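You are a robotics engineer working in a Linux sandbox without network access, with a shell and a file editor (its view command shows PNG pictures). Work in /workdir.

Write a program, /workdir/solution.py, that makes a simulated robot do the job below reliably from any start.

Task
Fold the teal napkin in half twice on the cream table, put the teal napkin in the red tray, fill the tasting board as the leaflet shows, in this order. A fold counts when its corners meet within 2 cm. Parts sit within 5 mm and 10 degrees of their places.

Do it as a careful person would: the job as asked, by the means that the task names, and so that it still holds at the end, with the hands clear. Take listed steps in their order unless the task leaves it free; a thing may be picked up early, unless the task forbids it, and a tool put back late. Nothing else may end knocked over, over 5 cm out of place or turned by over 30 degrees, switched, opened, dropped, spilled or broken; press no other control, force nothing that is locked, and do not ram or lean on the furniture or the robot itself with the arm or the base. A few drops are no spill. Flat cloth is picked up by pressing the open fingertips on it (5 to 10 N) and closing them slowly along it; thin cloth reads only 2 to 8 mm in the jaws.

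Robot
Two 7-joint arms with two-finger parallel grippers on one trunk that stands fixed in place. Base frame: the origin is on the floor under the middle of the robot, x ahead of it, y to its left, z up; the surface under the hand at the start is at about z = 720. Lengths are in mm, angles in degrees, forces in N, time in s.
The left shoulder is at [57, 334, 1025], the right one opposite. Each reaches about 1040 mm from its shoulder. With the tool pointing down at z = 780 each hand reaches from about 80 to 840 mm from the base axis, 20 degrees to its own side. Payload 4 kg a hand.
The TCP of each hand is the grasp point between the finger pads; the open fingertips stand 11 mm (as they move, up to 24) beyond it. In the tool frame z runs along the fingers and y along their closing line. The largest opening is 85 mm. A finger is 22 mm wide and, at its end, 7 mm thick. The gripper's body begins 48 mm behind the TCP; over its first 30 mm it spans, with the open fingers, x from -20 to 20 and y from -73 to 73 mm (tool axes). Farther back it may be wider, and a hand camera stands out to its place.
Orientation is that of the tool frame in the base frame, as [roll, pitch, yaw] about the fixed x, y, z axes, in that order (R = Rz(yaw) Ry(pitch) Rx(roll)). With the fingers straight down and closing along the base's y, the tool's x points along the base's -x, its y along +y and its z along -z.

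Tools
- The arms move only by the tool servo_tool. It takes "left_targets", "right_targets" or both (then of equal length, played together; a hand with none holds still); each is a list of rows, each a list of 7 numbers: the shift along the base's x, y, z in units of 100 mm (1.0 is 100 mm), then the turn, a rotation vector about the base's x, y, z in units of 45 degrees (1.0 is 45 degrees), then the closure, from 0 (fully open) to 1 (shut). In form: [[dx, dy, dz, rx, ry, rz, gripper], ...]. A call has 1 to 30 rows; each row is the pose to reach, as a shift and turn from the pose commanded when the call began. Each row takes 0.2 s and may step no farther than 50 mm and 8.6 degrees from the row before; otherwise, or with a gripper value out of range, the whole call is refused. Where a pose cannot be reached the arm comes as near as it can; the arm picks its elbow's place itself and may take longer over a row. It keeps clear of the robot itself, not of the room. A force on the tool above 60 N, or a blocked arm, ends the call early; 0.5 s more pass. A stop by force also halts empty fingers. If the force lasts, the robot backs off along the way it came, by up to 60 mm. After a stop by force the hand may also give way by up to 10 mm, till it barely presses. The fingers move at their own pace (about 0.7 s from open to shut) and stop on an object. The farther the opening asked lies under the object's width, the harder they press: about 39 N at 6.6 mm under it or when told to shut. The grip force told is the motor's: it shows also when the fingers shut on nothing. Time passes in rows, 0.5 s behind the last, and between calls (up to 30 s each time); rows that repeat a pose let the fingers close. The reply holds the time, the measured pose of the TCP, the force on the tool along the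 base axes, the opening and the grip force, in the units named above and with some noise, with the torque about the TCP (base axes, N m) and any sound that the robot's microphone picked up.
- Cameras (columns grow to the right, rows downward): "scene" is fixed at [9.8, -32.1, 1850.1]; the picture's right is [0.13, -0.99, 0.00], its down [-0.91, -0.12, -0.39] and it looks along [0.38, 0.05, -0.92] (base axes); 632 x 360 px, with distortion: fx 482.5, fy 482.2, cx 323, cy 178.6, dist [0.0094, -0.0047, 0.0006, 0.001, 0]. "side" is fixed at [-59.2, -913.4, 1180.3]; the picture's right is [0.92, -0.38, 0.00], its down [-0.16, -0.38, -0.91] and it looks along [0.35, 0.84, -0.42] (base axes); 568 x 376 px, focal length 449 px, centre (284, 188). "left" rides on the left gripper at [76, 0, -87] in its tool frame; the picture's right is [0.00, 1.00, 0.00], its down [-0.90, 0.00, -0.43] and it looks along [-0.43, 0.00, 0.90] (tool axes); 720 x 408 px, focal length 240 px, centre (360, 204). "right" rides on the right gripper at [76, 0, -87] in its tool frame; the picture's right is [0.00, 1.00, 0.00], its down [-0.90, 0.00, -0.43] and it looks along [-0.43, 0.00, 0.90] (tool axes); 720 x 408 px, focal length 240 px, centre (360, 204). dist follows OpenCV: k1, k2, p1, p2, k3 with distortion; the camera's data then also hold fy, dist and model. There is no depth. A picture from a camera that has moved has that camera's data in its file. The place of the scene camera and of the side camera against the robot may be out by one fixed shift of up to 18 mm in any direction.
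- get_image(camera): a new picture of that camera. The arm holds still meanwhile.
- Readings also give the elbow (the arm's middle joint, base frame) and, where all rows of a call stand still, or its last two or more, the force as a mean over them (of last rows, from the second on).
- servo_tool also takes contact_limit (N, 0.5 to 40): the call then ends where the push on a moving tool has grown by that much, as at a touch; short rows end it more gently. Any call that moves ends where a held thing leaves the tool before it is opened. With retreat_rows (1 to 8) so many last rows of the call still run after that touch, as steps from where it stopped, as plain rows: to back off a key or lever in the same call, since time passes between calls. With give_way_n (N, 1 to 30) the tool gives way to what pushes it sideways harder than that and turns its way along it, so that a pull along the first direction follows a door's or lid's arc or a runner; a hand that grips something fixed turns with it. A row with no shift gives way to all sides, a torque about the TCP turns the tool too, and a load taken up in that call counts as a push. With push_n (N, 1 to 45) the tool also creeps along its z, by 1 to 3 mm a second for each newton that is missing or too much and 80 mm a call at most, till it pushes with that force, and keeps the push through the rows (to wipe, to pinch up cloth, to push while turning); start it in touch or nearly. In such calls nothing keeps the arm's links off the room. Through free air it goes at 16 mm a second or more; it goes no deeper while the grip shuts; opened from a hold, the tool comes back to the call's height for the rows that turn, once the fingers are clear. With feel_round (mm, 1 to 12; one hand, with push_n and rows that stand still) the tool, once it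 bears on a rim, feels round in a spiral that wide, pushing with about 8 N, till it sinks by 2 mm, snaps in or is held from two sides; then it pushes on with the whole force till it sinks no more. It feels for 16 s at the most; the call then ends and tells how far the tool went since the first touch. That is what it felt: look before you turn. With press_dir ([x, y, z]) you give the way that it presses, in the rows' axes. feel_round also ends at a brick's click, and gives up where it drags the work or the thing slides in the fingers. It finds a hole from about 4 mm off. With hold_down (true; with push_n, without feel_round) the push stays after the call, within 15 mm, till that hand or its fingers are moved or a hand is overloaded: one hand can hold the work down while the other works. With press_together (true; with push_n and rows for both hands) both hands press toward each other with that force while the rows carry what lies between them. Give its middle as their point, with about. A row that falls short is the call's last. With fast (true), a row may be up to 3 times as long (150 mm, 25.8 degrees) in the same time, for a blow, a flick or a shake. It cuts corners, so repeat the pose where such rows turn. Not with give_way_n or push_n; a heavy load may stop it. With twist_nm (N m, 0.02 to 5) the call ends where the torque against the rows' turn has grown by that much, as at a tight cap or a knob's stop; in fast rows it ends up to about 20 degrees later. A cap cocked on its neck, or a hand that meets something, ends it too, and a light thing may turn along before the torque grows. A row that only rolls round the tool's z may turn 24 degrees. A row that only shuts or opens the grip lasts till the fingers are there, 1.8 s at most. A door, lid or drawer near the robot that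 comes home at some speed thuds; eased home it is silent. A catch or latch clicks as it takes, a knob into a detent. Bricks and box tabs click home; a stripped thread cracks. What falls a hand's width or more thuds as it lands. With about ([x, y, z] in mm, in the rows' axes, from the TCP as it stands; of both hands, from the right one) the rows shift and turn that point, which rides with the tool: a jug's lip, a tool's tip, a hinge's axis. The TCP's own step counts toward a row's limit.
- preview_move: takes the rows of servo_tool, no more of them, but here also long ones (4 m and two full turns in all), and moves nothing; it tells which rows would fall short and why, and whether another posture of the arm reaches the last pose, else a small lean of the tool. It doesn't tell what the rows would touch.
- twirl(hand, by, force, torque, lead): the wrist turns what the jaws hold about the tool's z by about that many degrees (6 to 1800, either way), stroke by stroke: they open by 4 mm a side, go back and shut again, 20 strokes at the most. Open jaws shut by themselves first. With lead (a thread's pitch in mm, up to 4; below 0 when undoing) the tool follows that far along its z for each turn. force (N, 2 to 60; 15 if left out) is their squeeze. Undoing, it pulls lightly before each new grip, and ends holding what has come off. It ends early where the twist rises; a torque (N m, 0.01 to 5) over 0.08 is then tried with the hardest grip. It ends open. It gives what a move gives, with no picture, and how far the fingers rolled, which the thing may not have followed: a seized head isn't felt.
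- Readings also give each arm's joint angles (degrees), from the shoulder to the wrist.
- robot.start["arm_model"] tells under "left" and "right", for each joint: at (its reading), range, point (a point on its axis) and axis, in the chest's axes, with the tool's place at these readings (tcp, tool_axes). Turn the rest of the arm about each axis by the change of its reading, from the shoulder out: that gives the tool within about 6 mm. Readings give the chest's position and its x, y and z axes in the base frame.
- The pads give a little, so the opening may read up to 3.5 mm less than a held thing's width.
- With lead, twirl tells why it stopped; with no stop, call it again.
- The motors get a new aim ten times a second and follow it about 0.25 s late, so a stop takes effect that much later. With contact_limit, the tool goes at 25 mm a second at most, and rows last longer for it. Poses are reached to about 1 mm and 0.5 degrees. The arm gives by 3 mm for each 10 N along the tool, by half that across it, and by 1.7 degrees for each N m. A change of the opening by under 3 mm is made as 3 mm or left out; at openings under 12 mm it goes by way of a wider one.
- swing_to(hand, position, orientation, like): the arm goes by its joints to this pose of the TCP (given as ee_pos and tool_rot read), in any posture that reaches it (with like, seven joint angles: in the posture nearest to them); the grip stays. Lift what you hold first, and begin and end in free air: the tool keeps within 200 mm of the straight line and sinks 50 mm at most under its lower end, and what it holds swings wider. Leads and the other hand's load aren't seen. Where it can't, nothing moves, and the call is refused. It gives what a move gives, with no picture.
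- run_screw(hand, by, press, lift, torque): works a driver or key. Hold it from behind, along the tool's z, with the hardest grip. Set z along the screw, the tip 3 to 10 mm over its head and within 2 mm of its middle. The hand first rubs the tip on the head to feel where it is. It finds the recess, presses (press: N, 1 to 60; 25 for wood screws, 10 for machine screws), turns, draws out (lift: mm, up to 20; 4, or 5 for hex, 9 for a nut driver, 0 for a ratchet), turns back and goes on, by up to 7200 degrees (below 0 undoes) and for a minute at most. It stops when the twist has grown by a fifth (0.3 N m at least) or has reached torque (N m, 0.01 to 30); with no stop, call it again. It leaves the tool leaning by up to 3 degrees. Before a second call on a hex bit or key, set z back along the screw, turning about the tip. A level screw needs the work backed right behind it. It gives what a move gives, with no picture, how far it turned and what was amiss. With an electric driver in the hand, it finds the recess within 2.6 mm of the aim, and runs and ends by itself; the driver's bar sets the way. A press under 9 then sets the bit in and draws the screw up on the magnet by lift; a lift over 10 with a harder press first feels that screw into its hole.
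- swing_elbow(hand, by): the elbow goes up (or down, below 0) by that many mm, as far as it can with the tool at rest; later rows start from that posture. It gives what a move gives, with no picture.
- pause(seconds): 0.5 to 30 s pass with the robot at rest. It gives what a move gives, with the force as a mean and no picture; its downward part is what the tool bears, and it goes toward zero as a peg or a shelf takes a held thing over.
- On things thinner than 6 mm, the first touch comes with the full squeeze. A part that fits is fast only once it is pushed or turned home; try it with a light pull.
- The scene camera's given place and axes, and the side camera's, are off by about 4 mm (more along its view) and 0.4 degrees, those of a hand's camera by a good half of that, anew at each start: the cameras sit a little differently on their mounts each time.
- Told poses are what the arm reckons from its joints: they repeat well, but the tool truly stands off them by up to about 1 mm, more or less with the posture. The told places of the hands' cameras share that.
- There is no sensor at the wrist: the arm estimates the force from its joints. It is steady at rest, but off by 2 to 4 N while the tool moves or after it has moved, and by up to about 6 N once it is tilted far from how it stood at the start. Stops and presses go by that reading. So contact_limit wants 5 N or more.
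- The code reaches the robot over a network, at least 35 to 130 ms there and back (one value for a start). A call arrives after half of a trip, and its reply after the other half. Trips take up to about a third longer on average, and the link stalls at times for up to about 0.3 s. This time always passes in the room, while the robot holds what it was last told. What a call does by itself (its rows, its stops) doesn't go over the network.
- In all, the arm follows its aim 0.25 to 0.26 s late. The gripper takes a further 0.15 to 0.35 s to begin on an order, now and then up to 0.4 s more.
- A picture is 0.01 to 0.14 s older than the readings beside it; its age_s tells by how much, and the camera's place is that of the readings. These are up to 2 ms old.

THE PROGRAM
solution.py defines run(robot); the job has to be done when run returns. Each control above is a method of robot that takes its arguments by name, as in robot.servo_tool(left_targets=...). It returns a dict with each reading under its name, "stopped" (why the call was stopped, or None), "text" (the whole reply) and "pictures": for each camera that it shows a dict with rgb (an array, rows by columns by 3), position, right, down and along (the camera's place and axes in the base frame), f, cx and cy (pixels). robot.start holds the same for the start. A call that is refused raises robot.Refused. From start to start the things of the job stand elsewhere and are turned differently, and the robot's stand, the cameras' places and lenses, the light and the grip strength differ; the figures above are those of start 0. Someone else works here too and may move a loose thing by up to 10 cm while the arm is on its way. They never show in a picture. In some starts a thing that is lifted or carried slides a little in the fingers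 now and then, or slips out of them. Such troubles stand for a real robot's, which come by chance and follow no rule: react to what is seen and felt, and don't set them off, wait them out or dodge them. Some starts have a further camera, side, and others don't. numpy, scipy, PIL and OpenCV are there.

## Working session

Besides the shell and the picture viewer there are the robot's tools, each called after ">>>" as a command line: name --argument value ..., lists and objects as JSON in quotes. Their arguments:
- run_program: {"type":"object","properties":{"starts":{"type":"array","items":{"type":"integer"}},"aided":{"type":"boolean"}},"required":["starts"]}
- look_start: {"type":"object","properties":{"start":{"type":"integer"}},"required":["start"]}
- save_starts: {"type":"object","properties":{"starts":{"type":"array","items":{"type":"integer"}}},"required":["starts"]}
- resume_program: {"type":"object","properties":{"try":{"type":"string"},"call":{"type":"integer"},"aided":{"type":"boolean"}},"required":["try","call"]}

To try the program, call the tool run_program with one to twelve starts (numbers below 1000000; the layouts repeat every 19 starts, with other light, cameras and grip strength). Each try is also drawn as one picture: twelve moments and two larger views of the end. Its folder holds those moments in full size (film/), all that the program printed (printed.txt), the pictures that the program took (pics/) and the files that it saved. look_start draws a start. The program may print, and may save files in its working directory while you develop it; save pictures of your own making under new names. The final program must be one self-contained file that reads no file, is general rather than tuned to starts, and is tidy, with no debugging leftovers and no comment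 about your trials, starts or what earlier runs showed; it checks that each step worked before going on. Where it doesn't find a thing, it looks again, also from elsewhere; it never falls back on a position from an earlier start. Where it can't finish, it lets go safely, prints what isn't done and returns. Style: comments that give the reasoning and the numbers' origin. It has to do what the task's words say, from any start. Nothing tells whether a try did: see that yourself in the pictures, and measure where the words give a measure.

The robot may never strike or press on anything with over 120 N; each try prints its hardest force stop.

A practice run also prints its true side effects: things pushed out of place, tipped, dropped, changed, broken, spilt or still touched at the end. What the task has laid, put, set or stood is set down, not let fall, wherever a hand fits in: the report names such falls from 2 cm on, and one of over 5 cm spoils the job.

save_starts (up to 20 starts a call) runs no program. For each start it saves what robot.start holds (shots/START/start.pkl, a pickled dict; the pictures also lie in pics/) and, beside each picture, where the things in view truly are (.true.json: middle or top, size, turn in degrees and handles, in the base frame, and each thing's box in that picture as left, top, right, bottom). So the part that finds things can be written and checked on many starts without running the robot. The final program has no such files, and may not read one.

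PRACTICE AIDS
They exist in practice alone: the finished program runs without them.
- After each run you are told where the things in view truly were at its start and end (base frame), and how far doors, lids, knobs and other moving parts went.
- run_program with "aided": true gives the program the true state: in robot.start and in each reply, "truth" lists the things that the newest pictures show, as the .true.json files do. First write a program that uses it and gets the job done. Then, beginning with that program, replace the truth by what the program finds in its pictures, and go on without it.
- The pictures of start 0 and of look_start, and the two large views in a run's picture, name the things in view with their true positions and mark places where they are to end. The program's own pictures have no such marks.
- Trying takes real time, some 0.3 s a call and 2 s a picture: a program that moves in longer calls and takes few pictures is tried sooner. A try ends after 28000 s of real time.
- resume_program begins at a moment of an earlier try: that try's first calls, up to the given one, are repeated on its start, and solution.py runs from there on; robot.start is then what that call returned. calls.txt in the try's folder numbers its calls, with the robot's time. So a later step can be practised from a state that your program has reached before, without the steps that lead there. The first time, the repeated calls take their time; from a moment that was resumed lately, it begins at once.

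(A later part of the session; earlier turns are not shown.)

>>> run_program --starts '[0,22,6,27,10,20,13,1900,1917,1905,1912,1909]' --aided true

```text
start 0: the program ran to its end; ended at 414 s after 194 calls; force stops 0; side effects: none; picture: runs/032_start0/film.png
truly, at the start (base frame, mm): teal napkin middle [493.0, -136.0, 740.0], its own corners [[496.0, -26.0, 721.0], [550.0, -143.0, 739.0], [552.0, -195.0, 721.0], [437.0, -163.0, 721.0]], 21% lying open; cream table top [505.0, -100.0, 720.0], turned -90.0 degrees; red tray top [384.0, -403.0, 724.0], turned -84.0 degrees; vanilla taster middle [428.0, 224.0, 750.0], turned 161.0 degrees; wafer roll middle [557.0, 356.0, 762.0], turned -95.0 degrees; gelato spoon middle [547.0, 237.0, 771.0], turned -95.0 degrees; strawberry taster middle [460.0, 82.0, 750.0], turned -44.0 degrees; wafer roll middle [554.0, 317.0, 762.0], turned -95.0 degrees; gelato spoon middle [543.0, 197.0, 771.0], turned -95.0 degrees; chocolate taster middle [466.0, 393.0, 750.0], turned 99.0 degrees; wafer roll middle [550.0, 277.0, 762.0], turned -95.0 degrees; gelato spoon middle [540.0, 157.0, 771.0], turned -95.0 degrees; table number middle [536.0, 117.0, 771.0], turned -95.0 degrees; garnish rack middle [547.0, 237.0, 734.0], turned -95.0 degrees; tasting leaflet middle [699.0, 310.0, 853.0], turned -90.0 degrees; tasting board middle [330.0, 225.0, 730.0], turned -90.0 degrees
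truly, at the end (base frame, mm): teal napkin middle [393.0, -416.0, 729.0], its own corners [[302.0, -358.0, 727.0], [321.0, -352.0, 730.0], [318.0, -348.0, 730.0], [341.0, -327.0, 727.0]], 27% lying open; cream table top [505.0, -100.0, 720.0], turned -90.0 degrees; red tray top [384.0, -406.0, 724.0], turned -84.0 degrees; vanilla taster middle [428.0, 224.0, 750.0], turned 161.0 degrees; wafer roll middle [557.0, 356.0, 762.0], turned -95.0 degrees; gelato spoon middle [547.0, 237.0, 771.0], turned -95.0 degrees; strawberry taster middle [460.0, 82.0, 750.0], turned -44.0 degrees; wafer roll middle [554.0, 317.0, 762.0], turned -95.0 degrees; gelato spoon middle [543.0, 197.0, 771.0], turned -95.0 degrees; chocolate taster middle [466.0, 393.0, 750.0], turned 99.0 degrees; wafer roll middle [550.0, 277.0, 762.0], turned -95.0 degrees; gelato spoon middle [540.0, 157.0, 771.0], turned -95.0 degrees; table number middle [536.0, 117.0, 771.0], turned -95.0 degrees; red tray middle [384.0, -406.0, 730.0], turned -84.0 degrees; tasting board middle [330.0, 225.0, 730.0], turned -90.0 degrees; garnish rack middle [547.0, 237.0, 734.0], turned -95.0 degrees

start 22: the program crashed; ended at 74 s after 35 calls; force stops 0; side effects: none; picture: runs/032_start22/film.png
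truly, at the start (base frame, mm): teal napkin middle [469.0, -175.0, 739.0], its own corners [[497.0, -67.0, 723.0], [520.0, -173.0, 721.0], [522.0, -272.0, 721.0], [367.0, -143.0, 721.0]], 25% lying open; cream table top [505.0, -100.0, 720.0], turned -90.0 degrees; red tray top [440.0, -415.0, 724.0], turned -104.0 degrees; vanilla taster middle [439.0, 100.0, 750.0], turned -82.0 degrees; wafer roll middle [549.0, 326.0, 762.0], turned -88.0 degrees; gelato spoon middle [553.0, 206.0, 771.0], turned -88.0 degrees; strawberry taster middle [582.0, -15.0, 750.0], turned -145.0 degrees; wafer roll middle [551.0, 286.0, 762.0], turned -88.0 degrees; gelato spoon middle [554.0, 166.0, 771.0], turned -88.0 degrees; chocolate taster middle [407.0, 409.0, 750.0], turned -86.0 degrees; wafer roll middle [552.0, 246.0, 762.0], turned -88.0 degrees; gelato spoon middle [556.0, 126.0, 771.0], turned -88.0 degrees; table number middle [557.0, 86.0, 771.0], turned -88.0 degrees; tasting leaflet middle [699.0, 294.0, 853.0], turned -91.0 degrees; garnish rack middle [553.0, 206.0, 734.0], turned -88.0 degrees; red tray middle [440.0, -415.0, 730.0], turned -104.0 degrees
truly, at the end (base frame, mm): teal napkin middle [469.0, -175.0, 739.0], its own corners [[497.0, -67.0, 723.0], [520.0, -173.0, 721.0], [522.0, -272.0, 721.0], [367.0, -143.0, 721.0]], 25% lying open; cream table top [505.0, -100.0, 720.0], turned -90.0 degrees; red tray top [440.0, -415.0, 724.0], turned -104.0 degrees; vanilla taster middle [439.0, 100.0, 750.0], turned -82.0 degrees; wafer roll middle [549.0, 326.0, 762.0], turned -88.0 degrees; gelato spoon middle [553.0, 206.0, 771.0], turned -88.0 degrees; strawberry taster middle [582.0, -15.0, 750.0], turned -145.0 degrees; wafer roll middle [551.0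, 286.0, 762.0], turned -88.0 degrees; gelato spoon middle [554.0, 166.0, 771.0], turned -88.0 degrees; chocolate taster middle [407.0, 409.0, 750.0], turned -86.0 degrees; wafer roll middle [552.0, 246.0, 762.0], turned -88.0 degrees; gelato spoon middle [556.0, 126.0, 771.0], turned -88.0 degrees; table number middle [557.0, 86.0, 771.0], turned -88.0 degrees; red tray middle [440.0, -415.0, 730.0], turned -104.0 degrees; tasting leaflet middle [699.0, 294.0, 853.0], turned -91.0 degrees; tasting board middle [330.0, 225.0, 730.0], turned -90.0 degrees
Traceback (most recent call last):
  File "solution.py", line 1689, in run
    n=Napkin(job,scout.survey().centre); log('SURVEY',a.reply['clock'],time.strftime('%M:%S'))
                 ~~~~~~~~~~~~^^
  File "solution.py", line 684, in survey
    self.search(name, between)
    ~~~~~~~~~~~^^^^^^^^^^^^^^^
  File "solution.py", line 649, in search
    if self.spot(name, views, centre, reach):
       ~~~~~~~~~^^^^^^^^^^^^^^^^^^^^^^^^^^^^
  File "solution.py", line 634, in spot
    box, rating = match(views, name, centre, reach, room.things[name].yaw if name in room.things else 0.0,
                  ~~~~~^^^^^^^^^^^^^^^^^^^^^^^^^^^^^^^^^^^^^^^^^^^^^^^^^^^^^^^^^^^^^^^^^^^^^^^^^^^^^^^^^^^
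  File "solution.py", line 609, in match
    ratings = np.array([rate(views, groups, centres, angle) for angle in yaws]) * (allowed(centres) if allowed else 1)
                        ~~~~^^^^^^^^^^^^^^^^^^^^^^^^^^^^^^^
  File "solution.py", line 595, in rate
    fit, seen = sum(view.sample(places, np.dstack([view.shade(shade), view.clear])).sum(1) for view in views).T
                ~~~^^^^^^^^^^^^^^^^^^^^^^^^^^^^^^^^^^^^^^^^^^^^^^^^^^^^^^^^^^^^^^^^^^^^^^^^^^^^^^^^^^^^^^^^^^
  File "solution.py", line 595, in <genexpr>
    fit, seen = sum(view.sample(places, np.dstack([view.shade(shade), view.clear])).sum(1) for view in views).T
                    ~~~~~~~~~~~^^^^^^^^^^^^^^^^^^^^^^^^^^^^^^^^^^^^^^^^^^^^^^^^^^^^
  File "solution.py", line 256, in sample
    return cv2.remap(self.rgb if image is None else image, where[..., 0], where[..., 1], cv2.INTER_LINEAR)
           ~~~~~~~~~^^^^^^^^^^^^^^^^^^^^^^^^^^^^^^^^^^^^^^^^^^^^^^^^^^^^^^^^^^^^^^^^^^^^^^^^^^^^^^^^^^^^^^
cv2.error: OpenCV(4.12.0) /io/opencv/modules/imgproc/src/imgwarp.cpp:1713: error: (-215:Assertion failed) dst.cols < SHRT_MAX && dst.rows < SHRT_MAX && src.cols < SHRT_MAX && src.rows < SHRT_MAX in function 'remap'

start 6: the program crashed; ended at 73 s after 35 calls; force stops 0; side effects: none; picture: runs/032_start6/film.png
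truly, at the start (base frame, mm): teal napkin middle [512.0, -33.0, 739.0], its own corners [[510.0, 83.0, 721.0], [570.0, -5.0, 721.0], [580.0, -88.0, 737.0], [467.0, -85.0, 721.0]], 23% lying open; cream table top [555.0, 0.0, 720.0], turned -90.0 degrees; red tray top [622.0, -353.0, 724.0], turned -94.0 degrees; vanilla taster middle [476.0, 358.0, 750.0], turned 22.0 degrees; wafer roll middle [582.0, 487.0, 762.0], turned -84.0 degrees; gelato spoon middle [595.0, 368.0, 771.0], turned -84.0 degrees; strawberry taster middle [643.0, 97.0, 750.0], turned -72.0 degrees; wafer roll middle [586.0, 447.0, 762.0], turned -84.0 degrees; gelato spoon middle [599.0, 328.0, 771.0], turned -84.0 degrees; chocolate taster middle [529.0, 142.0, 750.0], turned -161.0 degrees; wafer roll middle [590.0, 408.0, 762.0], turned -84.0 degrees; gelato spoon middle [603.0, 288.0, 771.0], turned -84.0 degrees; table number middle [608.0, 248.0, 771.0], turned -84.0 degrees; garnish rack middle [595.0, 368.0, 734.0], turned -84.0 degrees; tasting board middle [380.0, 325.0, 730.0], turned -90.0 degrees; tasting leaflet middle [748.0, 409.0, 853.0], turned -90.0 degrees
truly, at the end (base frame, mm): teal napkin middle [512.0, -33.0, 739.0], its own corners [[510.0, 83.0, 721.0], [570.0, -5.0, 721.0], [580.0, -88.0, 737.0], [467.0, -85.0, 721.0]], 23% lying open; cream table top [555.0, 0.0, 720.0], turned -90.0 degrees; red tray top [622.0, -353.0, 724.0], turned -94.0 degrees; vanilla taster middle [476.0, 358.0, 750.0], turned 22.0 degrees; wafer roll middle [582.0, 487.0, 762.0], turned -84.0 degrees; gelato spoon middle [595.0, 368.0, 771.0], turned -84.0 degrees; strawberry taster middle [643.0, 97.0, 750.0], turned -72.0 degrees; wafer roll middle [586.0, 447.0, 762.0], turned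 -84.0 degrees; gelato spoon middle [599.0, 328.0, 771.0], turned -84.0 degrees; chocolate taster middle [529.0, 142.0, 750.0], turned -161.0 degrees; wafer roll middle [590.0, 408.0, 762.0], turned -84.0 degrees; gelato spoon middle [603.0, 288.0, 771.0], turned -84.0 degrees; table number middle [608.0, 248.0, 771.0], turned -84.0 degrees; tasting leaflet middle [748.0, 409.0, 853.0], turned -90.0 degrees; garnish rack middle [595.0, 368.0, 734.0], turned -84.0 degrees; tasting board middle [380.0, 325.0, 730.0], turned -90.0 degrees
Traceback (most recent call last):
  File "solution.py", line 1689, in run
    n=Napkin(job,scout.survey().centre); log('SURVEY',a.reply['clock'],time.strftime('%M:%S'))
                 ~~~~~~~~~~~~^^
  File "solution.py", line 684, in survey
    self.search(name, between)
    ~~~~~~~~~~~^^^^^^^^^^^^^^^
  File "solution.py", line 649, in search
    if self.spot(name, views, centre, reach):
       ~~~~~~~~~^^^^^^^^^^^^^^^^^^^^^^^^^^^^
  File "solution.py", line 634, in spot
    box, rating = match(views, name, centre, reach, room.things[name].yaw if name in room.things else 0.0,
                  ~~~~~^^^^^^^^^^^^^^^^^^^^^^^^^^^^^^^^^^^^^^^^^^^^^^^^^^^^^^^^^^^^^^^^^^^^^^^^^^^^^^^^^^^
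  File "solution.py", line 609, in match
    ratings = np.array([rate(views, groups, centres, angle) for angle in yaws]) * (allowed(centres) if allowed else 1)
                        ~~~~^^^^^^^^^^^^^^^^^^^^^^^^^^^^^^^
  File "solution.py", line 595, in rate
    fit, seen = sum(view.sample(places, np.dstack([view.shade(shade), view.clear])).sum(1) for view in views).T
                ~~~^^^^^^^^^^^^^^^^^^^^^^^^^^^^^^^^^^^^^^^^^^^^^^^^^^^^^^^^^^^^^^^^^^^^^^^^^^^^^^^^^^^^^^^^^^
  File "solution.py", line 595, in <genexpr>
    fit, seen = sum(view.sample(places, np.dstack([view.shade(shade), view.clear])).sum(1) for view in views).T
                    ~~~~~~~~~~~^^^^^^^^^^^^^^^^^^^^^^^^^^^^^^^^^^^^^^^^^^^^^^^^^^^^
  File "solution.py", line 256, in sample
    return cv2.remap(self.rgb if image is None else image, where[..., 0], where[..., 1], cv2.INTER_LINEAR)
           ~~~~~~~~~^^^^^^^^^^^^^^^^^^^^^^^^^^^^^^^^^^^^^^^^^^^^^^^^^^^^^^^^^^^^^^^^^^^^^^^^^^^^^^^^^^^^^^
cv2.error: OpenCV(4.12.0) /io/opencv/modules/imgproc/src/imgwarp.cpp:1713: error: (-215:Assertion failed) dst.cols < SHRT_MAX && dst.rows < SHRT_MAX && src.cols < SHRT_MAX && src.rows < SHRT_MAX in function 'remap'

start 27: the program ran to its end; ended at 447 s after 199 calls; force stops 0; side effects: none; picture: runs/032_start27/film.png
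truly, at the start (base frame, mm): teal napkin middle [395.0, -148.0, 742.0], its own corners [[457.0, -63.0, 721.0], [450.0, -171.0, 724.0], [417.0, -238.0, 721.0], [328.0, -117.0, 721.0]], 23% lying open; cream table top [505.0, -100.0, 720.0], turned -90.0 degrees; red tray top [481.0, -381.0, 724.0], turned -81.0 degrees; vanilla taster middle [402.0, 419.0, 750.0], turned -80.0 degrees; wafer roll middle [536.0, 368.0, 762.0], turned -92.0 degrees; gelato spoon middle [532.0, 248.0, 771.0], turned -92.0 degrees; strawberry taster middle [500.0, 51.0, 750.0], turned -150.0 degrees; wafer roll middle [535.0, 328.0, 762.0], turned -92.0 degrees; gelato spoon middle [531.0, 208.0, 771.0], turned -92.0 degrees; chocolate taster middle [425.0, 99.0, 750.0], turned 90.0 degrees; wafer roll middle [534.0, 288.0, 762.0], turned -92.0 degrees; gelato spoon middle [530.0, 168.0, 771.0], turned -92.0 degrees; table number middle [529.0, 128.0, 771.0], turned -92.0 degrees; tasting leaflet middle [683.0, 290.0, 853.0], turned -89.0 degrees; garnish rack middle [532.0, 248.0, 734.0], turned -92.0 degrees; tasting board middle [330.0, 225.0, 730.0], turned -90.0 degrees
truly, at the end (base frame, mm): teal napkin middle [490.0, -376.0, 730.0], its own corners [[392.0, -333.0, 725.0], [436.0, -316.0, 728.0], [434.0, -284.0, 733.0], [426.0, -301.0, 731.0]], 27% lying open; cream table top [505.0, -100.0, 720.0], turned -90.0 degrees; red tray top [485.0, -379.0, 724.0], turned -81.0 degrees; vanilla taster middle [402.0, 419.0, 750.0], turned -80.0 degrees; wafer roll middle [536.0, 368.0, 762.0], turned -92.0 degrees; gelato spoon middle [532.0, 248.0, 771.0], turned -92.0 degrees; strawberry taster middle [500.0, 51.0, 750.0], turned -150.0 degrees; wafer roll middle [535.0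, 328.0, 762.0], turned -92.0 degrees; gelato spoon middle [531.0, 208.0, 771.0], turned -92.0 degrees; chocolate taster middle [425.0, 99.0, 750.0], turned 90.0 degrees; wafer roll middle [534.0, 288.0, 762.0], turned -92.0 degrees; gelato spoon middle [530.0, 168.0, 771.0], turned -92.0 degrees; table number middle [529.0, 128.0, 771.0], turned -92.0 degrees; red tray middle [485.0, -379.0, 730.0], turned -81.0 degrees; tasting board middle [330.0, 225.0, 730.0], turned -90.0 degrees; garnish rack middle [532.0, 248.0, 734.0], turned -92.0 degrees

start 10: the program ran to its end; ended at 471 s after 214 calls; force stops 0; side effects: none; picture: runs/032_start10/film.png
truly, at the start (base frame, mm): teal napkin middle [588.0, -138.0, 740.0], its own corners [[598.0, -18.0, 721.0], [652.0, -113.0, 721.0], [630.0, -250.0, 741.0], [494.0, -143.0, 721.0]], 24% lying open; cream table top [655.0, -50.0, 720.0], turned -90.0 degrees; red tray top [741.0, -284.0, 724.0], turned -93.0 degrees; vanilla taster middle [618.0, 370.0, 750.0], turned -86.0 degrees; wafer roll middle [659.0, 298.0, 762.0], turned -85.0 degrees; gelato spoon middle [669.0, 179.0, 771.0], turned -85.0 degrees; strawberry taster middle [494.0, 73.0, 750.0], turned -112.0 degrees; wafer roll middle [662.0, 259.0, 762.0], turned -85.0 degrees; gelato spoon middle [672.0, 139.0, 771.0], turned -85.0 degrees; chocolate taster middle [573.0, 85.0, 750.0], turned 101.0 degrees; wafer roll middle [666.0, 219.0, 762.0], turned -85.0 degrees; gelato spoon middle [676.0, 99.0, 771.0], turned -85.0 degrees; table number middle [679.0, 59.0, 771.0], turned -85.0 degrees; tasting board middle [480.0, 275.0, 730.0], turned -90.0 degrees; red tray middle [741.0, -284.0, 730.0], turned -93.0 degrees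; garnish rack middle [669.0, 179.0, 734.0], turned -85.0 degrees
truly, at the end (base frame, mm): teal napkin middle [754.0, -283.0, 729.0], its own corners [[668.0, -324.0, 726.0], [672.0, -349.0, 727.0], [687.0, -362.0, 725.0], [676.0, -332.0, 737.0]], 25% lying open; cream table top [655.0, -50.0, 720.0], turned -90.0 degrees; red tray top [741.0, -282.0, 724.0], turned -92.0 degrees; vanilla taster middle [618.0, 370.0, 750.0], turned -86.0 degrees; wafer roll middle [659.0, 298.0, 762.0], turned -85.0 degrees; gelato spoon middle [669.0, 179.0, 771.0], turned -85.0 degrees; strawberry taster middle [494.0, 73.0, 750.0], turned -112.0 degrees; wafer roll middle [662.0, 259.0, 762.0], turned -85.0 degrees; gelato spoon middle [672.0, 139.0, 771.0], turned -85.0 degrees; chocolate taster middle [573.0, 85.0, 750.0], turned 101.0 degrees; wafer roll middle [666.0, 219.0, 762.0], turned -85.0 degrees; gelato spoon middle [676.0, 99.0, 771.0], turned -85.0 degrees; table number middle [679.0, 59.0, 771.0], turned -85.0 degrees; red tray middle [741.0, -282.0, 730.0], turned -92.0 degrees; tasting board middle [480.0, 275.0, 730.0], turned -90.0 degrees

start 20: the program ran to its end; ended at 288 s after 131 calls; force stops 0; side effects: none; picture: runs/032_start20/film.png
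truly, at the start (base frame, mm): teal napkin middle [507.0, -193.0, 739.0], its own corners [[541.0, -91.0, 721.0], [561.0, -199.0, 721.0], [555.0, -270.0, 724.0], [454.0, -186.0, 720.0]], 20% lying open; cream table top [655.0, -150.0, 720.0], turned -90.0 degrees; red tray top [736.0, -493.0, 724.0], turned -129.0 degrees; vanilla taster middle [578.0, 171.0, 750.0], turned 170.0 degrees; wafer roll middle [680.0, 295.0, 762.0], turned -90.0 degrees; gelato spoon middle [680.0, 175.0, 771.0], turned -90.0 degrees; strawberry taster middle [688.0, -39.0, 750.0], turned -178.0 degrees; wafer roll middle [680.0, 255.0, 762.0], turned -90.0 degrees; gelato spoon middle [680.0, 135.0, 771.0], turned -90.0 degrees; chocolate taster middle [565.0, -16.0, 750.0], turned -111.0 degrees; wafer roll middle [680.0, 215.0, 762.0], turned -90.0 degrees; gelato spoon middle [680.0, 95.0, 771.0], turned -90.0 degrees; table number middle [680.0, 55.0, 771.0], turned -90.0 degrees; tasting board middle [480.0, 175.0, 730.0], turned -90.0 degrees; garnish rack middle [680.0, 175.0, 734.0], turned -90.0 degrees; tasting leaflet middle [849.0, 208.0, 853.0], turned -89.0 degrees
truly, at the end (base frame, mm): teal napkin middle [532.0, -185.0, 722.0], its own corners [[382.0, -292.0, 721.0], [375.0, -38.0, 722.0], [683.0, -31.0, 725.0], [669.0, -323.0, 730.0]], 87% lying open; cream table top [655.0, -150.0, 720.0], turned -90.0 degrees; red tray top [736.0, -493.0, 724.0], turned -129.0 degrees; vanilla taster middle [578.0, 171.0, 750.0], turned 170.0 degrees; wafer roll middle [680.0, 295.0, 762.0], turned -90.0 degrees; gelato spoon middle [680.0, 175.0, 771.0], turned -90.0 degrees; strawberry taster middle [611.0, 355.0, 750.0], turned -176.0 degrees; wafer roll middle [680.0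, 255.0, 762.0], turned -90.0 degrees; gelato spoon middle [680.0, 135.0, 771.0], turned -90.0 degrees; chocolate taster middle [591.0, 264.0, 750.0], turned -154.0 degrees; wafer roll middle [680.0, 215.0, 762.0], turned -90.0 degrees; gelato spoon middle [680.0, 95.0, 771.0], turned -90.0 degrees; table number middle [680.0, 55.0, 771.0], turned -90.0 degrees; tasting board middle [480.0, 175.0, 730.0], turned -90.0 degrees

start 13: the program ran to its end; ended at 453 s after 214 calls; force stops 0; side effects: none; picture: runs/032_start13/film.png
truly, at the start (base frame, mm): teal napkin middle [453.0, -124.0, 737.0], its own corners [[494.0, -6.0, 721.0], [536.0, -107.0, 721.0], [510.0, -204.0, 721.0], [367.0, -139.0, 721.0]], 28% lying open; cream table top [505.0, -100.0, 720.0], turned -90.0 degrees; red tray top [446.0, -395.0, 724.0], turned -54.0 degrees; vanilla taster middle [441.0, 301.0, 750.0], turned -80.0 degrees; wafer roll middle [557.0, 304.0, 762.0], turned -94.0 degrees; gelato spoon middle [549.0, 184.0, 771.0], turned -94.0 degrees; strawberry taster middle [440.0, 146.0, 750.0], turned -158.0 degrees; wafer roll middle [555.0, 264.0, 762.0], turned -94.0 degrees; gelato spoon middle [547.0, 144.0, 771.0], turned -94.0 degrees; chocolate taster middle [453.0, 36.0, 750.0], turned -125.0 degrees; wafer roll middle [552.0, 224.0, 762.0], turned -94.0 degrees; gelato spoon middle [544.0, 104.0, 771.0], turned -94.0 degrees; table number middle [542.0, 64.0, 771.0], turned -94.0 degrees; garnish rack middle [549.0, 184.0, 734.0], turned -94.0 degrees; tasting leaflet middle [699.0, 310.0, 853.0], turned -90.0 degrees; tasting board middle [330.0, 225.0, 730.0], turned -90.0 degrees
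truly, at the end (base frame, mm): teal napkin middle [451.0, -410.0, 729.0], its own corners [[353.0, -409.0, 728.0], [358.0, -409.0, 730.0], [344.0, -392.0, 726.0], [356.0, -354.0, 725.0]], 27% lying open; cream table top [505.0, -100.0, 720.0], turned -90.0 degrees; red tray top [447.0, -396.0, 724.0], turned -54.0 degrees; vanilla taster middle [441.0, 301.0, 750.0], turned -80.0 degrees; wafer roll middle [557.0, 304.0, 762.0], turned -94.0 degrees; gelato spoon middle [549.0, 184.0, 771.0], turned -94.0 degrees; strawberry taster middle [440.0, 146.0, 750.0], turned -158.0 degrees; wafer roll middle [555.0, 264.0, 762.0], turned -94.0 degrees; gelato spoon middle [547.0, 144.0, 771.0], turned -94.0 degrees; chocolate taster middle [490.0, 374.0, 750.0], turned -123.0 degrees; wafer roll middle [552.0, 224.0, 762.0], turned -94.0 degrees; gelato spoon middle [544.0, 104.0, 771.0], turned -94.0 degrees; table number middle [542.0, 64.0, 771.0], turned -94.0 degrees; red tray middle [447.0, -396.0, 730.0], turned -54.0 degrees; tasting board middle [330.0, 225.0, 730.0], turned -90.0 degrees; garnish rack middle [549.0, 184.0, 734.0], turned -94.0 degrees

start 1900: the program crashed; ended at 130 s after 61 calls; force stops 0; side effects: none; picture: runs/032_start1900/film.png
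truly, at the start (base frame, mm): teal napkin middle [493.0, -136.0, 740.0], its own corners [[496.0, -26.0, 721.0], [550.0, -143.0, 739.0], [552.0, -195.0, 721.0], [437.0, -163.0, 721.0]], 21% lying open; cream table top [505.0, -100.0, 720.0], turned -90.0 degrees; red tray top [384.0, -403.0, 724.0], turned -84.0 degrees; vanilla taster middle [428.0, 224.0, 750.0], turned 161.0 degrees; wafer roll middle [557.0, 356.0, 762.0], turned -95.0 degrees; gelato spoon middle [547.0, 237.0, 771.0], turned -95.0 degrees; strawberry taster middle [460.0, 82.0, 750.0], turned -44.0 degrees; wafer roll middle [554.0, 317.0, 762.0], turned -95.0 degrees; gelato spoon middle [543.0, 197.0, 771.0], turned -95.0 degrees; chocolate taster middle [466.0, 393.0, 750.0], turned 99.0 degrees; wafer roll middle [550.0, 277.0, 762.0], turned -95.0 degrees; gelato spoon middle [540.0, 157.0, 771.0], turned -95.0 degrees; table number middle [536.0, 117.0, 771.0], turned -95.0 degrees; tasting leaflet middle [699.0, 310.0, 853.0], turned -90.0 degrees; garnish rack middle [547.0, 237.0, 734.0], turned -95.0 degrees; tasting board middle [330.0, 225.0, 730.0], turned -90.0 degrees
truly, at the end (base frame, mm): teal napkin middle [493.0, -136.0, 740.0], its own corners [[496.0, -26.0, 721.0], [550.0, -143.0, 739.0], [552.0, -195.0, 721.0], [437.0, -163.0, 721.0]], 21% lying open; cream table top [505.0, -100.0, 720.0], turned -90.0 degrees; red tray top [384.0, -403.0, 724.0], turned -84.0 degrees; vanilla taster middle [428.0, 224.0, 750.0], turned 161.0 degrees; wafer roll middle [557.0, 356.0, 762.0], turned -95.0 degrees; gelato spoon middle [546.0, 237.0, 771.0], turned -95.0 degrees; strawberry taster middle [460.0, 82.0, 750.0], turned -44.0 degrees; wafer roll middle [554.0,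 317.0, 762.0], turned -95.0 degrees; gelato spoon middle [543.0, 197.0, 771.0], turned -95.0 degrees; chocolate taster middle [466.0, 393.0, 750.0], turned 99.0 degrees; wafer roll middle [550.0, 277.0, 762.0], turned -95.0 degrees; gelato spoon middle [539.0, 157.0, 771.0], turned -95.0 degrees; table number middle [361.0, 325.0, 784.0], turned -91.0 degrees; tasting leaflet middle [699.0, 310.0, 853.0], turned -90.0 degrees; garnish rack middle [546.0, 237.0, 734.0], turned -95.0 degrees; tasting board middle [330.0, 227.0, 730.0], turned -90.0 degrees
Traceback (most recent call last):
  File "solution.py", line 1694, in run
    try: job.retry(step,lambda:parts.recover(name.split()[0] if 'taster' in name else 'rack'),2)
         ~~~~~~~~~^^^^^^^^^^^^^^^^^^^^^^^^^^^^^^^^^^^^^^^^^^^^^^^^^^^^^^^^^^^^^^^^^^^^^^^^^^^^^^
  File "solution.py", line 492, in retry
    return action()
  File "solution.py", line 1598, in <lambda>
    return f"{kind} {local[1]}", lambda: self.insert(kind, f"{kind} {local[1]}", self.board_place(local))
                                         ~~~~~~~~~~~^^^^^^^^^^^^^^^^^^^^^^^^^^^^^^^^^^^^^^^^^^^^^^^^^^^^^
  File "solution.py", line 1566, in insert
    self.take_peg(kind)
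    ~~~~~~~~~~~~~^^^^^^
  File "solution.py", line 1533, in take_peg
    slot = min(y for y, other in self.room.slots.items() if other == kind)
ValueError: min() iterable argument is empty

start 1917: the program ran to its end; ended at 445 s after 263 calls; force stops 0; side effects: none; picture: runs/032_start1917/film.png
truly, at the start (base frame, mm): teal napkin middle [605.0, -165.0, 740.0], its own corners [[636.0, -47.0, 721.0], [671.0, -148.0, 721.0], [661.0, -232.0, 721.0], [495.0, -160.0, 722.0]], 23% lying open; cream table top [655.0, -150.0, 720.0], turned -90.0 degrees; red tray top [627.0, -420.0, 724.0], turned -102.0 degrees; vanilla taster middle [593.0, 199.0, 750.0], turned -117.0 degrees; wafer roll middle [690.0, 302.0, 762.0], turned -86.0 degrees; gelato spoon middle [698.0, 182.0, 771.0], turned -86.0 degrees; strawberry taster middle [601.0, 10.0, 750.0], turned 69.0 degrees; wafer roll middle [693.0, 262.0, 762.0], turned -86.0 degrees; gelato spoon middle [701.0, 142.0, 771.0], turned -86.0 degrees; chocolate taster middle [604.0, 341.0, 750.0], turned -65.0 degrees; wafer roll middle [695.0, 222.0, 762.0], turned -86.0 degrees; gelato spoon middle [704.0, 102.0, 771.0], turned -86.0 degrees; table number middle [707.0, 62.0, 771.0], turned -86.0 degrees; tasting board middle [480.0, 175.0, 730.0], turned -90.0 degrees; red tray middle [627.0, -420.0, 730.0], turned -102.0 degrees; garnish rack middle [698.0, 182.0, 734.0], turned -86.0 degrees
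truly, at the end (base frame, mm): teal napkin middle [605.0, -165.0, 740.0], its own corners [[636.0, -47.0, 721.0], [671.0, -148.0, 721.0], [661.0, -232.0, 721.0], [495.0, -160.0, 722.0]], 23% lying open; red tray top [627.0, -420.0, 724.0], turned -102.0 degrees; vanilla taster middle [473.0, 262.0, 756.0], turned -152.0 degrees; wafer roll middle [690.0, 302.0, 762.0], turned -86.0 degrees; gelato spoon middle [698.0, 182.0, 771.0], turned -86.0 degrees; strawberry taster middle [473.0, 182.0, 756.0], turned 54.0 degrees; wafer roll middle [693.0, 262.0, 762.0], turned -86.0 degrees; gelato spoon middle [701.0, 142.0, 771.0], turned -86.0 degrees; chocolate taster middle [473.0, 102.0, 756.0], turned -65.0 degrees; wafer roll middle [696.0, 223.0, 762.0], turned -86.0 degrees; gelato spoon middle [704.0, 102.0, 771.0], turned -86.0 degrees; table number middle [511.0, 281.0, 770.0], turned -90.0 degrees; tasting board middle [481.0, 174.0, 730.0], turned -90.0 degrees; garnish rack middle [698.0, 182.0, 734.0], turned -86.0 degrees; tasting leaflet middle [849.0, 259.0, 853.0], turned -91.0 degrees; red tray middle [627.0, -420.0, 730.0], turned -102.0 degrees

start 1905: the program ran to its end; ended at 431 s after 265 calls; force stops 0; side effects: none; picture: runs/032_start1905/film.png
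truly, at the start (base frame, mm): teal napkin middle [542.0, -125.0, 739.0], its own corners [[556.0, -10.0, 721.0], [589.0, -93.0, 721.0], [606.0, -191.0, 728.0], [436.0, -125.0, 723.0]], 23% lying open; cream table top [555.0, -50.0, 720.0], turned -90.0 degrees; red tray top [421.0, -356.0, 724.0], turned -77.0 degrees; vanilla taster middle [495.0, 397.0, 750.0], turned 45.0 degrees; wafer roll middle [604.0, 402.0, 762.0], turned -94.0 degrees; gelato spoon middle [595.0, 282.0, 771.0], turned -94.0 degrees; strawberry taster middle [423.0, 85.0, 750.0], turned -46.0 degrees; wafer roll middle [601.0, 362.0, 762.0], turned -94.0 degrees; gelato spoon middle [593.0, 242.0, 771.0], turned -94.0 degrees; chocolate taster middle [507.0, 251.0, 750.0], turned -51.0 degrees; wafer roll middle [598.0, 322.0, 762.0], turned -94.0 degrees; gelato spoon middle [590.0, 202.0, 771.0], turned -94.0 degrees; table number middle [587.0, 162.0, 771.0], turned -94.0 degrees; garnish rack middle [595.0, 282.0, 734.0], turned -94.0 degrees; tasting board middle [380.0, 275.0, 730.0], turned -90.0 degrees; tasting leaflet middle [749.0, 360.0, 853.0], turned -90.0 degrees
truly, at the end (base frame, mm): teal napkin middle [542.0, -125.0, 739.0], its own corners [[556.0, -10.0, 721.0], [589.0, -93.0, 721.0], [606.0, -191.0, 728.0], [436.0, -125.0, 723.0]], 23% lying open; cream table top [555.0, -50.0, 720.0], turned -90.0 degrees; red tray top [421.0, -356.0, 724.0], turned -77.0 degrees; vanilla taster middle [496.0, 396.0, 750.0], turned 46.0 degrees; wafer roll middle [506.0, 250.0, 791.0], turned -91.0 degrees; gelato spoon middle [595.0, 282.0, 771.0], turned -94.0 degrees; strawberry taster middle [423.0, 81.0, 750.0], turned -47.0 degrees; wafer roll middle [424.0, 81.0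, 791.0], turned -102.0 degrees; gelato spoon middle [593.0, 242.0, 771.0], turned -94.0 degrees; chocolate taster middle [506.0, 250.0, 750.0], turned -51.0 degrees; wafer roll middle [497.0, 396.0, 791.0], turned -89.0 degrees; gelato spoon middle [593.0, 201.0, 771.0], turned -94.0 degrees; table number middle [394.0, 394.0, 745.0], turned -79.0 degrees; tasting board middle [383.0, 274.0, 730.0], turned -91.0 degrees; garnish rack middle [595.0, 282.0, 734.0], turned -94.0 degrees; red tray middle [421.0, -356.0, 730.0], turned -77.0 degrees

start 1912: the program ran to its end; ended at 394 s after 251 calls; force stops 0; side effects: tf wafer2 broken; picture: runs/032_start1912/film.png
truly, at the start (base frame, mm): teal napkin middle [441.0, 6.0, 739.0], its own corners [[462.0, 109.0, 721.0], [499.0, -1.0, 721.0], [499.0, -73.0, 721.0], [361.0, -4.0, 721.0]], 22% lying open; cream table top [505.0, 0.0, 720.0], turned -90.0 degrees; red tray top [534.0, -298.0, 724.0], turned -87.0 degrees; vanilla taster middle [425.0, 345.0, 750.0], turned -78.0 degrees; wafer roll middle [535.0, 415.0, 762.0], turned -85.0 degrees; gelato spoon middle [544.0, 296.0, 771.0], turned -85.0 degrees; strawberry taster middle [442.0, 240.0, 750.0], turned 10.0 degrees; wafer roll middle [538.0, 376.0, 762.0], turned -85.0 degrees; gelato spoon middle [547.0, 256.0, 771.0], turned -85.0 degrees; chocolate taster middle [433.0, 520.0, 750.0], turned -49.0 degrees; wafer roll middle [541.0, 336.0, 762.0], turned -85.0 degrees; gelato spoon middle [550.0, 216.0, 771.0], turned -85.0 degrees; table number middle [554.0, 176.0, 771.0], turned -85.0 degrees; tasting leaflet middle [695.0, 423.0, 853.0], turned -90.0 degrees; garnish rack middle [544.0, 296.0, 734.0], turned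 -85.0 degrees; tasting board middle [330.0, 325.0, 730.0], turned -90.0 degrees
truly, at the end (base frame, mm): teal napkin middle [441.0, 6.0, 739.0], its own corners [[462.0, 109.0, 721.0], [499.0, -1.0, 721.0], [499.0, -73.0, 721.0], [361.0, -4.0, 721.0]], 22% lying open; cream table top [505.0, 0.0, 720.0], turned -90.0 degrees; red tray top [534.0, -298.0, 724.0], turned -87.0 degrees; vanilla taster middle [323.0, 412.0, 756.0], turned -32.0 degrees; wafer roll middle [323.0, 252.0, 797.0], turned -89.0 degrees; gelato spoon middle [543.0, 296.0, 771.0], turned -85.0 degrees; strawberry taster middle [323.0, 331.0, 756.0], turned -65.0 degrees; wafer roll middle [323.0, 331.0, 797.0], turned -97.0 degrees; gelato spoon middle [546.0, 256.0, 771.0], turned -85.0 degrees; chocolate taster middle [323.0, 252.0, 756.0], turned -83.0 degrees; wafer roll middle [323.0, 411.0, 797.0], turned -90.0 degrees; gelato spoon middle [435.0, 217.0, 764.0], turned -95.0 degrees; table number middle [361.0, 432.0, 770.0], turned -89.0 degrees; tasting board middle [331.0, 324.0, 730.0], turned -90.0 degrees; garnish rack middle [543.0, 296.0, 734.0], turned -85.0 degrees; red tray middle [534.0, -298.0, 730.0], turned -87.0 degrees

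start 1909: the program ran to its end; ended at 352 s after 217 calls; force stops 0; side effects: none; picture: runs/032_start1909/film.png
truly, at the start (base frame, mm): teal napkin middle [564.0, -63.0, 738.0], its own corners [[582.0, 50.0, 721.0], [622.0, -64.0, 721.0], [626.0, -127.0, 726.0], [488.0, -85.0, 721.0]], 24% lying open; cream table top [655.0, 0.0, 720.0], turned -90.0 degrees; red tray top [573.0, -335.0, 724.0], turned -121.0 degrees; vanilla taster middle [674.0, 479.0, 750.0], turned 94.0 degrees; wafer roll middle [686.0, 402.0, 762.0], turned -85.0 degrees; gelato spoon middle [696.0, 282.0, 771.0], turned -85.0 degrees; strawberry taster middle [552.0, 82.0, 750.0], turned -87.0 degrees; wafer roll middle [689.0, 362.0, 762.0], turned -85.0 degrees; gelato spoon middle [699.0, 243.0, 771.0], turned -85.0 degrees; chocolate taster middle [575.0, 420.0, 750.0], turned -98.0 degrees; wafer roll middle [693.0, 322.0, 762.0], turned -85.0 degrees; gelato spoon middle [702.0, 203.0, 771.0], turned -85.0 degrees; table number middle [706.0, 163.0, 771.0], turned -85.0 degrees; tasting board middle [480.0, 325.0, 730.0], turned -90.0 degrees; tasting leaflet middle [849.0, 410.0, 853.0], turned -90.0 degrees; garnish rack middle [696.0, 282.0, 734.0], turned -85.0 degrees
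truly, at the end (base frame, mm): teal napkin middle [564.0, -63.0, 738.0], its own corners [[582.0, 50.0, 721.0], [622.0, -64.0, 721.0], [626.0, -127.0, 726.0], [488.0, -85.0, 721.0]], 24% lying open; cream table top [655.0, 0.0, 720.0], turned -90.0 degrees; red tray top [573.0, -335.0, 724.0], turned -121.0 degrees; vanilla taster middle [472.0, 412.0, 756.0], turned 92.0 degrees; wafer roll middle [472.0, 252.0, 797.0], turned -90.0 degrees; gelato spoon middle [694.0, 283.0, 771.0], turned -85.0 degrees; strawberry taster middle [472.0, 332.0, 756.0], turned -90.0 degrees; wafer roll middle [472.0, 332.0, 797.0], turned -90.0 degrees; gelato spoon middle [697.0, 243.0, 771.0], turned -85.0 degrees; chocolate taster middle [472.0, 252.0, 756.0], turned -99.0 degrees; wafer roll middle [472.0, 412.0, 797.0], turned -90.0 degrees; gelato spoon middle [700.0, 202.0, 771.0], turned -85.0 degrees; table number middle [510.0, 432.0, 770.0], turned -90.0 degrees; tasting board middle [480.0, 324.0, 730.0], turned -90.0 degrees; garnish rack middle [694.0, 283.0, 734.0], turned -85.0 degrees; red tray middle [573.0, -335.0, 730.0], turned -121.0 degrees
```

```bash
cd /workdir; cut -c1-170 runs/032_start1912/log.txt | awk 'NR<=150'
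```

```text
  found table 0.72 [500.  -3.] err [-4.6 -2.6] 0.0
  found leaflet 0.77 [686. 425.]
  found board 0.93 [331. 325.] err [1.1 0.4] 1.0
  found rack 0.95 [544. 297.] err [0.  1.4] -0.8
  found tray 0.96 [ 534. -297.] err [-0.2  1.2] 0.1
  found tray 0.97 [ 534. -298.] err [ 0.2 -0.1] -0.1
  found tray 0.97 [ 535. -297.] err [1.1 1.2] 0.3
lens right [ 0.4 -0.6 -0.2] 2 0.0
  found tray 9.00 [ 535. -297.] err [0.7 0.6] 0.3
  found board 1.01 [331. 325.] err [0.7 0. ] 0.2
  found board 0.97 [330. 327.] err [-0.2  1.8] 0.4
lens left [ 0.6 -0.1  0.5] 8 0.2
  found board 9.00 [329. 325.] err [-0.6 -0.1] 0.1
  found vanilla 0.88 [422. 345.] err [-2.5 -0. ] 
  found strawberry 0.86 [440. 240.] err [-1.8 -0.4] 
  found chocolate 0.74 [431. 520.] err [-1.6  0.1] 
SURVEY 46.9 53:00
STEP number 108 54.0
  found rack 0.94 [543. 300.] err [-1.3  3.7] -0.4
58.4 #25 AIM number [-1.8  4. ]
   63.1 gripped foot [552.2 180.  727. ] true [553 176 727] tilt 0 yaw -85.0 w 8.8 28.3 F [-1.  1.  0.]
   67.2 foot [-1.   2.3] w 5.7 foot [432.8 435.7 800.1] true [434 429 800] tilt 0 yaw -90.0 w 8.8 28.1 F [-1. -1. -0.]
  hole [-1.  -0.6  0. ] 0.44
   70.7 above foot [358.7 433.  747.1] to mouth [0.6 0.6 7.1] true [360 427 747] tilt 0 yaw -90.0 w 8.8 28.4 F [-1.  2. -0.]
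   72.3 lowered foot [359.  433.1 740.1] to mouth [0.9 0.7 0.1] true [360 427 740] tilt 0 yaw -90.0 w 8.8 28.6 F [-1.  0.  1.]
   74.0 foot [-0.1  0.1] w 5.9 foot [433.6 432.4 799.6] true [435 426 800] tilt 0 yaw -90.0 w 8.8 28.8 F [-1.  2.  1.]
  hole [1.  0.2 0. ] 0.45
   77.6 above foot [359.7 433.  746.7] to mouth [0.6 0.3 6.7] true [361 427 747] tilt 0 yaw -90.0 w 8.8 28.6 F [-1. -1. -1.]
   79.2 lowered foot [360.4 432.9 739.9] to mouth [ 1.3  0.3 -0.1] true [362 426 740] tilt 0 yaw -90.0 w 8.8 28.8 F [-1.  1.  0.]
STOP servo_tool stopped in row 3 (left hand): it sank and bears again, or is held from two sides; the commanded pose is now the measured one
   88.7 felt foot [361.  437.8 725.8] to mouth [  1.9   5.1 -14.2] true [363 431 726] tilt 1 yaw -90.0 w 8.8 28.8 F [-1. -0.  7.]
clock: 88.7
left_ee_pos: [363.2, 435.4, 810.2]
left_tool_rot: [179.2, 0.3, -90.0]
left_wrist_force: [-0.9, -1.3, -0.6]
left_mean force: [-0.99, -0.28, 6.87]
left_moment: [0.14, -0.09, 0.05]
left_grip_width: 8.8
left_finger_force: 28.8
left_joint angles: [-28.8, 27.2, -12.9, 127.3, 13.9, 27.5, 94.8]

   90.2 pushed foot [361.4 437.9 725.6] to mouth [  2.3   5.2 -14.4] true [363 431 726] tilt 1 yaw -90.0 w 8.8 28.8 F [-3. -1. 11.]
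   93.8 released true [363 431 726] tilt 0 yaw -90.0 w 24.0 0.1 F [-1.  1.  2.]
STEP vanilla taster 93.8
  found vanilla 0.87 [422. 344.] err [-3.  -0.9] 
96.8 #52 AIM vanilla taster [-2.1 -0. ]
   101.3 gripped foot [423.  345.1 720. ] true [424 344 720] tilt 0 yaw -78.0 w 48.4 17.5 F [-2.  1.  1.]
   107.2 above foot [320.4 413.  745.4] to mouth [-0.8  0.1  5.4] true [322 413 745] tilt 0 yaw -33.0 w 48.4 17.9 F [-1. -1.  0.]
   109.8 lowered foot [321.7 412.  726. ] to mouth [  0.6  -0.9 -14. ] true [323 412 726] tilt 0 yaw -33.0 w 48.4 17.6 F [-0. -0.  1.]
   113.0 released true [323 412 726] tilt 0 yaw -33.0 w 62.0 0.0 F [-2. -1. -1.]
STEP strawberry taster 113.0
  found strawberry 0.91 [440. 242.] err [-2.2  1.9] 
115.0 #66 AIM strawberry taster [-1.5  1. ]
   119.5 gripped foot [440.4 240.8 720. ] true [442 240 720] tilt 0 yaw 10.0 w 48.0 17.2 F [-2.  1.  1.]
   125.5 above foot [321.2 333.  746.8] to mouth [-0.1  0.   6.8] true [321 332 746] tilt 0 yaw -66.0 w 48.0 17.7 F [ 0.  0. -2.]
   128.2 lowered foot [321.2 332.6 726.4] to mouth [ -0.1  -0.3 -13.6] true [321 331 726] tilt 0 yaw -66.0 w 48.0 17.7 F [-0.  1.  1.]
   131.2 released true [321 331 726] tilt 0 yaw -66.0 w 62.0 0.1 F [-0.  1. -0.]
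STEP chocolate taster 131.2
  found chocolate 0.94 [433. 520.] err [ 0.1 -0.4] 
133.2 #80 AIM chocolate taster [-1.   0.9]
   137.7 gripped foot [431.6 521.1 720. ] true [432 521 720] tilt 0 yaw -50.0 w 48.0 17.8 F [-1.  0.  0.]
STOP servo_tool stopped in row 3 (left hand): the held thing left the tool; the commanded pose is now the measured one
SETBACK stopped in row 3 (left hand): the held thing left the tool; the commanded pose is now the measured one
  found chocolate 0.93 [429. 520.] err [-1.6  0.6] 
  found chocolate 0.96 [428. 518.] err [-3.  -1.2] 
151.1 #92 AIM chocolate taster [-2.1 -0.5]
   155.5 gripped foot [428.9 518.4 720. ] true [431 519 720] tilt 0 yaw -50.0 w 48.4 18.1 F [ 1. -2.  0.]
   162.7 above foot [321.6 252.4 745.8] to mouth [ 0.  -0.5  5.8] true [323 251 746] tilt 0 yaw -84.0 w 48.4 17.8 F [-0. -1.  0.]
   165.3 lowered foot [321.4 252.9 726.2] to mouth [ -0.2   0.  -13.8] true [323 252 726] tilt 0 yaw -83.0 w 48.4 17.9 F [-1.  0.  1.]
   168.4 released true [323 252 726] tilt 0 yaw -83.0 w 62.0 0.1 F [-1.  1. -1.]
STEP vanilla wafer 168.4
  found rack 0.91 [543. 298.] err [-1.3  2.3] -0.4
171.8 #106 AIM wafer [-1.5  2.2]
   176.4 gripped foot [539.9 338.2 727. ] true [541 336 728] tilt 0 yaw -86.0 w 8.4 7.0 F [-0. -1.  1.]
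   180.1 foot [-0.5  0.2] w 7.9 foot [433.  413.4 819.7] true [434 410 821] tilt 0 yaw -90.0 w 8.4 7.6 F [-1.  2.  0.]
  hole [0.5 0.3 0. ] 0.5
   183.8 above foot [322.8 413.6 791.3] to mouth [1.1 0.4 6.3] true [323 411 792] tilt 1 yaw -90.0 w 8.4 7.5 F [-1.  1. -1.]
   187.5 lowered foot [321.6 412.9 759.8] to mouth [ -0.   -0.3 -25.2] true [322 411 762] tilt 0 yaw -90.0 w 7.7 23.8 F [-2.  1. -1.]
   189.1 pushed foot [322.5 413.4 759.3] to mouth [  0.8   0.1 -25.7] true [323 411 762] tilt 1 yaw -90.0 w 4.4 21.6 F [-2.  1. 11.]
   192.7 released true [323 411 762] tilt 0 yaw -90.0 w 24.0 0.1 F [-0. -3. -1.]
STEP strawberry wafer 192.7
  found rack 1.00 [542. 296.] err [-0.8  0.1] -0.1
194.7 #124 AIM wafer [-1.6  0.8]
   199.3 gripped foot [535.5 375.8 727. ] true [536 375 727] tilt 0 yaw -85.0 w 7.3 13.0 F [-0. -1.  1.]
STOP servo_tool stopped in row 3 (left hand): the held thing left the tool; the commanded pose is now the measured one
SETBACK stopped in row 3 (left hand): the held thing left the tool; the commanded pose is now the measured one
  found rack 0.95 [541. 295.] err [-1.7 -0.8] -0.1
  found rack 1.00 [543. 297.] err [-0.3  0.6] 0.1
215.2 #136 AIM wafer [-2.4  1.2]
   220.0 gripped foot [536.1 376.3 727. ] true [537 375 727] tilt 0 yaw -86.0 w 7.7 7.2 F [-0. -0.  0.]
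   223.3 foot [-0.7  1.4] w 6.9 foot [433.4 334.1 820.1] true [435 332 820] tilt 0 yaw -91.0 w 7.7 7.0 F [-1. -1. -2.]
  hole [-0.3 -0.5  0. ] 0.49
   226.9 above foot [321.2 333.1 790.7] to mouth [0.1 0.7 5.3] true [322 331 791] tilt 0 yaw -97.0 w 7.7 7.0 F [ 0. -0.  0.]
   230.4 lowered foot [321.1 332.6 761.6] to mouth [  0.    0.2 -23.8] true [322 331 763] tilt 1 yaw -97.0 w 7.7 7.5 F [-2. -2.  1.]
   232.0 pushed foot [321.5 333.1 756.9] to mouth [  0.5   0.6 -28.5] true [323 331 762] tilt 0 yaw -97.0 w 7.7 7.1 F [-2. -1.  7.]
   235.7 released true [323 331 762] tilt 0 yaw -97.0 w 24.0 0.0 F [-1.  1. -1.]
STEP chocolate wafer 235.7
  found rack 0.95 [542. 297.] err [-0.8  1. ] -0.1
238.0 #154 AIM wafer [-2.1  1.6]
   242.6 gripped foot [531.9 416.6 727. ] true [532 415 727] tilt 0 yaw -85.0 w 7.3 12.7 F [-2. -1.  1.]
   246.3 foot [-1.1  1.8] w 6.4 foot [433.4 254.5 820.2] true [434 251 821] tilt 0 yaw -90.0 w 7.3 12.4 F [-1. -1.  0.]
  hole [ 0.1 -0.3  0. ] 0.51
   250.1 above foot [322.3 253.  791.4] to mouth [0.6 0.4 6.2] true [324 250 792] tilt 0 yaw -90.0 w 7.3 12.5 F [0. 1. 1.]
   253.8 lowered foot [321.9 252.8 761.7] to mouth [  0.2   0.2 -23.5] true [323 250 762] tilt 1 yaw -90.0 w 7.3 12.2 F [-1.  0. -1.]
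   255.3 pushed foot [322.1 252.9 758.9] to mouth [  0.4   0.3 -26.3] true [323 250 762] tilt 1 yaw -90.0 w 6.8 11.6 F [-2.  2. 10.]
   259.1 released true [323 252 762] tilt 0 yaw -89.0 w 24.0 0.0 F [-2.  1. -1.]
STEP spoon 54 259.1
  found rack 1.00 [542. 297.] err [-1.2  1.4] -0.1
261.3 #172 AIM spoon [-1.4  1.7]
   266.1 gripped foot [548.4 217.7 727. ] true [549 216 727] tilt 0 yaw -85.0 w 2.9 35.6 F [-1.  1.  0.]
SETBACK the fingers missed the part
  found rack 0.95 [541. 295.] err [-2.1 -0.8] -0.1
  found rack 1.00 [542. 297.] err [-1.2  1. ] -0.1
283.5 #185 AIM spoon [-0.4  1.3]
   288.8 gripped foot [548.2 217.3 727. ] true [549 216 727] tilt 0 yaw -85.0 w 2.9 35.7 F [1. 0. 0.]
SETBACK the fingers missed the part
  found rack 0.87 [541. 295.] err [-1.7 -0.8] 1.2
GIVEUP spoon 54 Setback('the fingers missed the part')
STEP spoon -26 300.5
  found rack 0.92 [542. 296.] err [-1.2  0.1] 1.0
306.5 #198 AIM spoon [-1.8 -0.4]
   311.6 gripped foot [550.3 216.6 727. ] true [551 217 727] tilt 2 yaw -84.0 w 2.9 35.1 F [-2. -2.  1.]
SETBACK the fingers missed the part
  found rack 0.95 [541. 295.] err [-1.7 -0.8] 0.3
  found rack 1.00 [541. 295.] err [-1.7 -0.8] 0.3
329.4 #211 AIM spoon [-2.3 -0.4]
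   334.0 gripped foot [548.7 215.6 727. ] true [549 216 727] tilt 0 yaw -85.0 w 2.9 35.5 F [-2.  0.  1.]
SETBACK the fingers missed the part
  found rack 0.95 [541. 295.] err [-1.7 -0.8] -0.4
GIVEUP spoon -26 Setback('the fingers missed the part')
STEP spoon -106 345.7
  found rack 1.00 [541. 297.] err [-1.7  1.4] -0.1
352.0 #224 AIM spoon [-0.8  1.7]
   356.6 gripped foot [548.2 217.7 727. ] true [549 216 727] tilt 0 yaw -85.0 w 2.9 35.1 F [-0.  1.  0.]
SETBACK the fingers missed the part
  found rack 0.94 [541. 295.] err [-2.1 -1.2] -0.3
  found rack 1.00 [541. 297.] err [-2.1  0.6] 0.3
374.0 #237 AIM spoon [-0.7  1.9]
   378.6 gripped foot [548.7 216.9 727. ] true [549 215 727] tilt 0 yaw -84.0 w 3.3 35.8 F [-2.  0.  2.]
   381.7 LOST true [546 256 727] tilt 0 yaw -85.0 w 2.9 34.9 F [-1.  2.  3.]
SETBACK the part slipped from the fingers
  found rack 0.96 [541. 296.] err [-2.1 -0.3] -0.1
GIVEUP spoon -106 Setback('the part slipped from the fingers')
END 393.5 58:21
```

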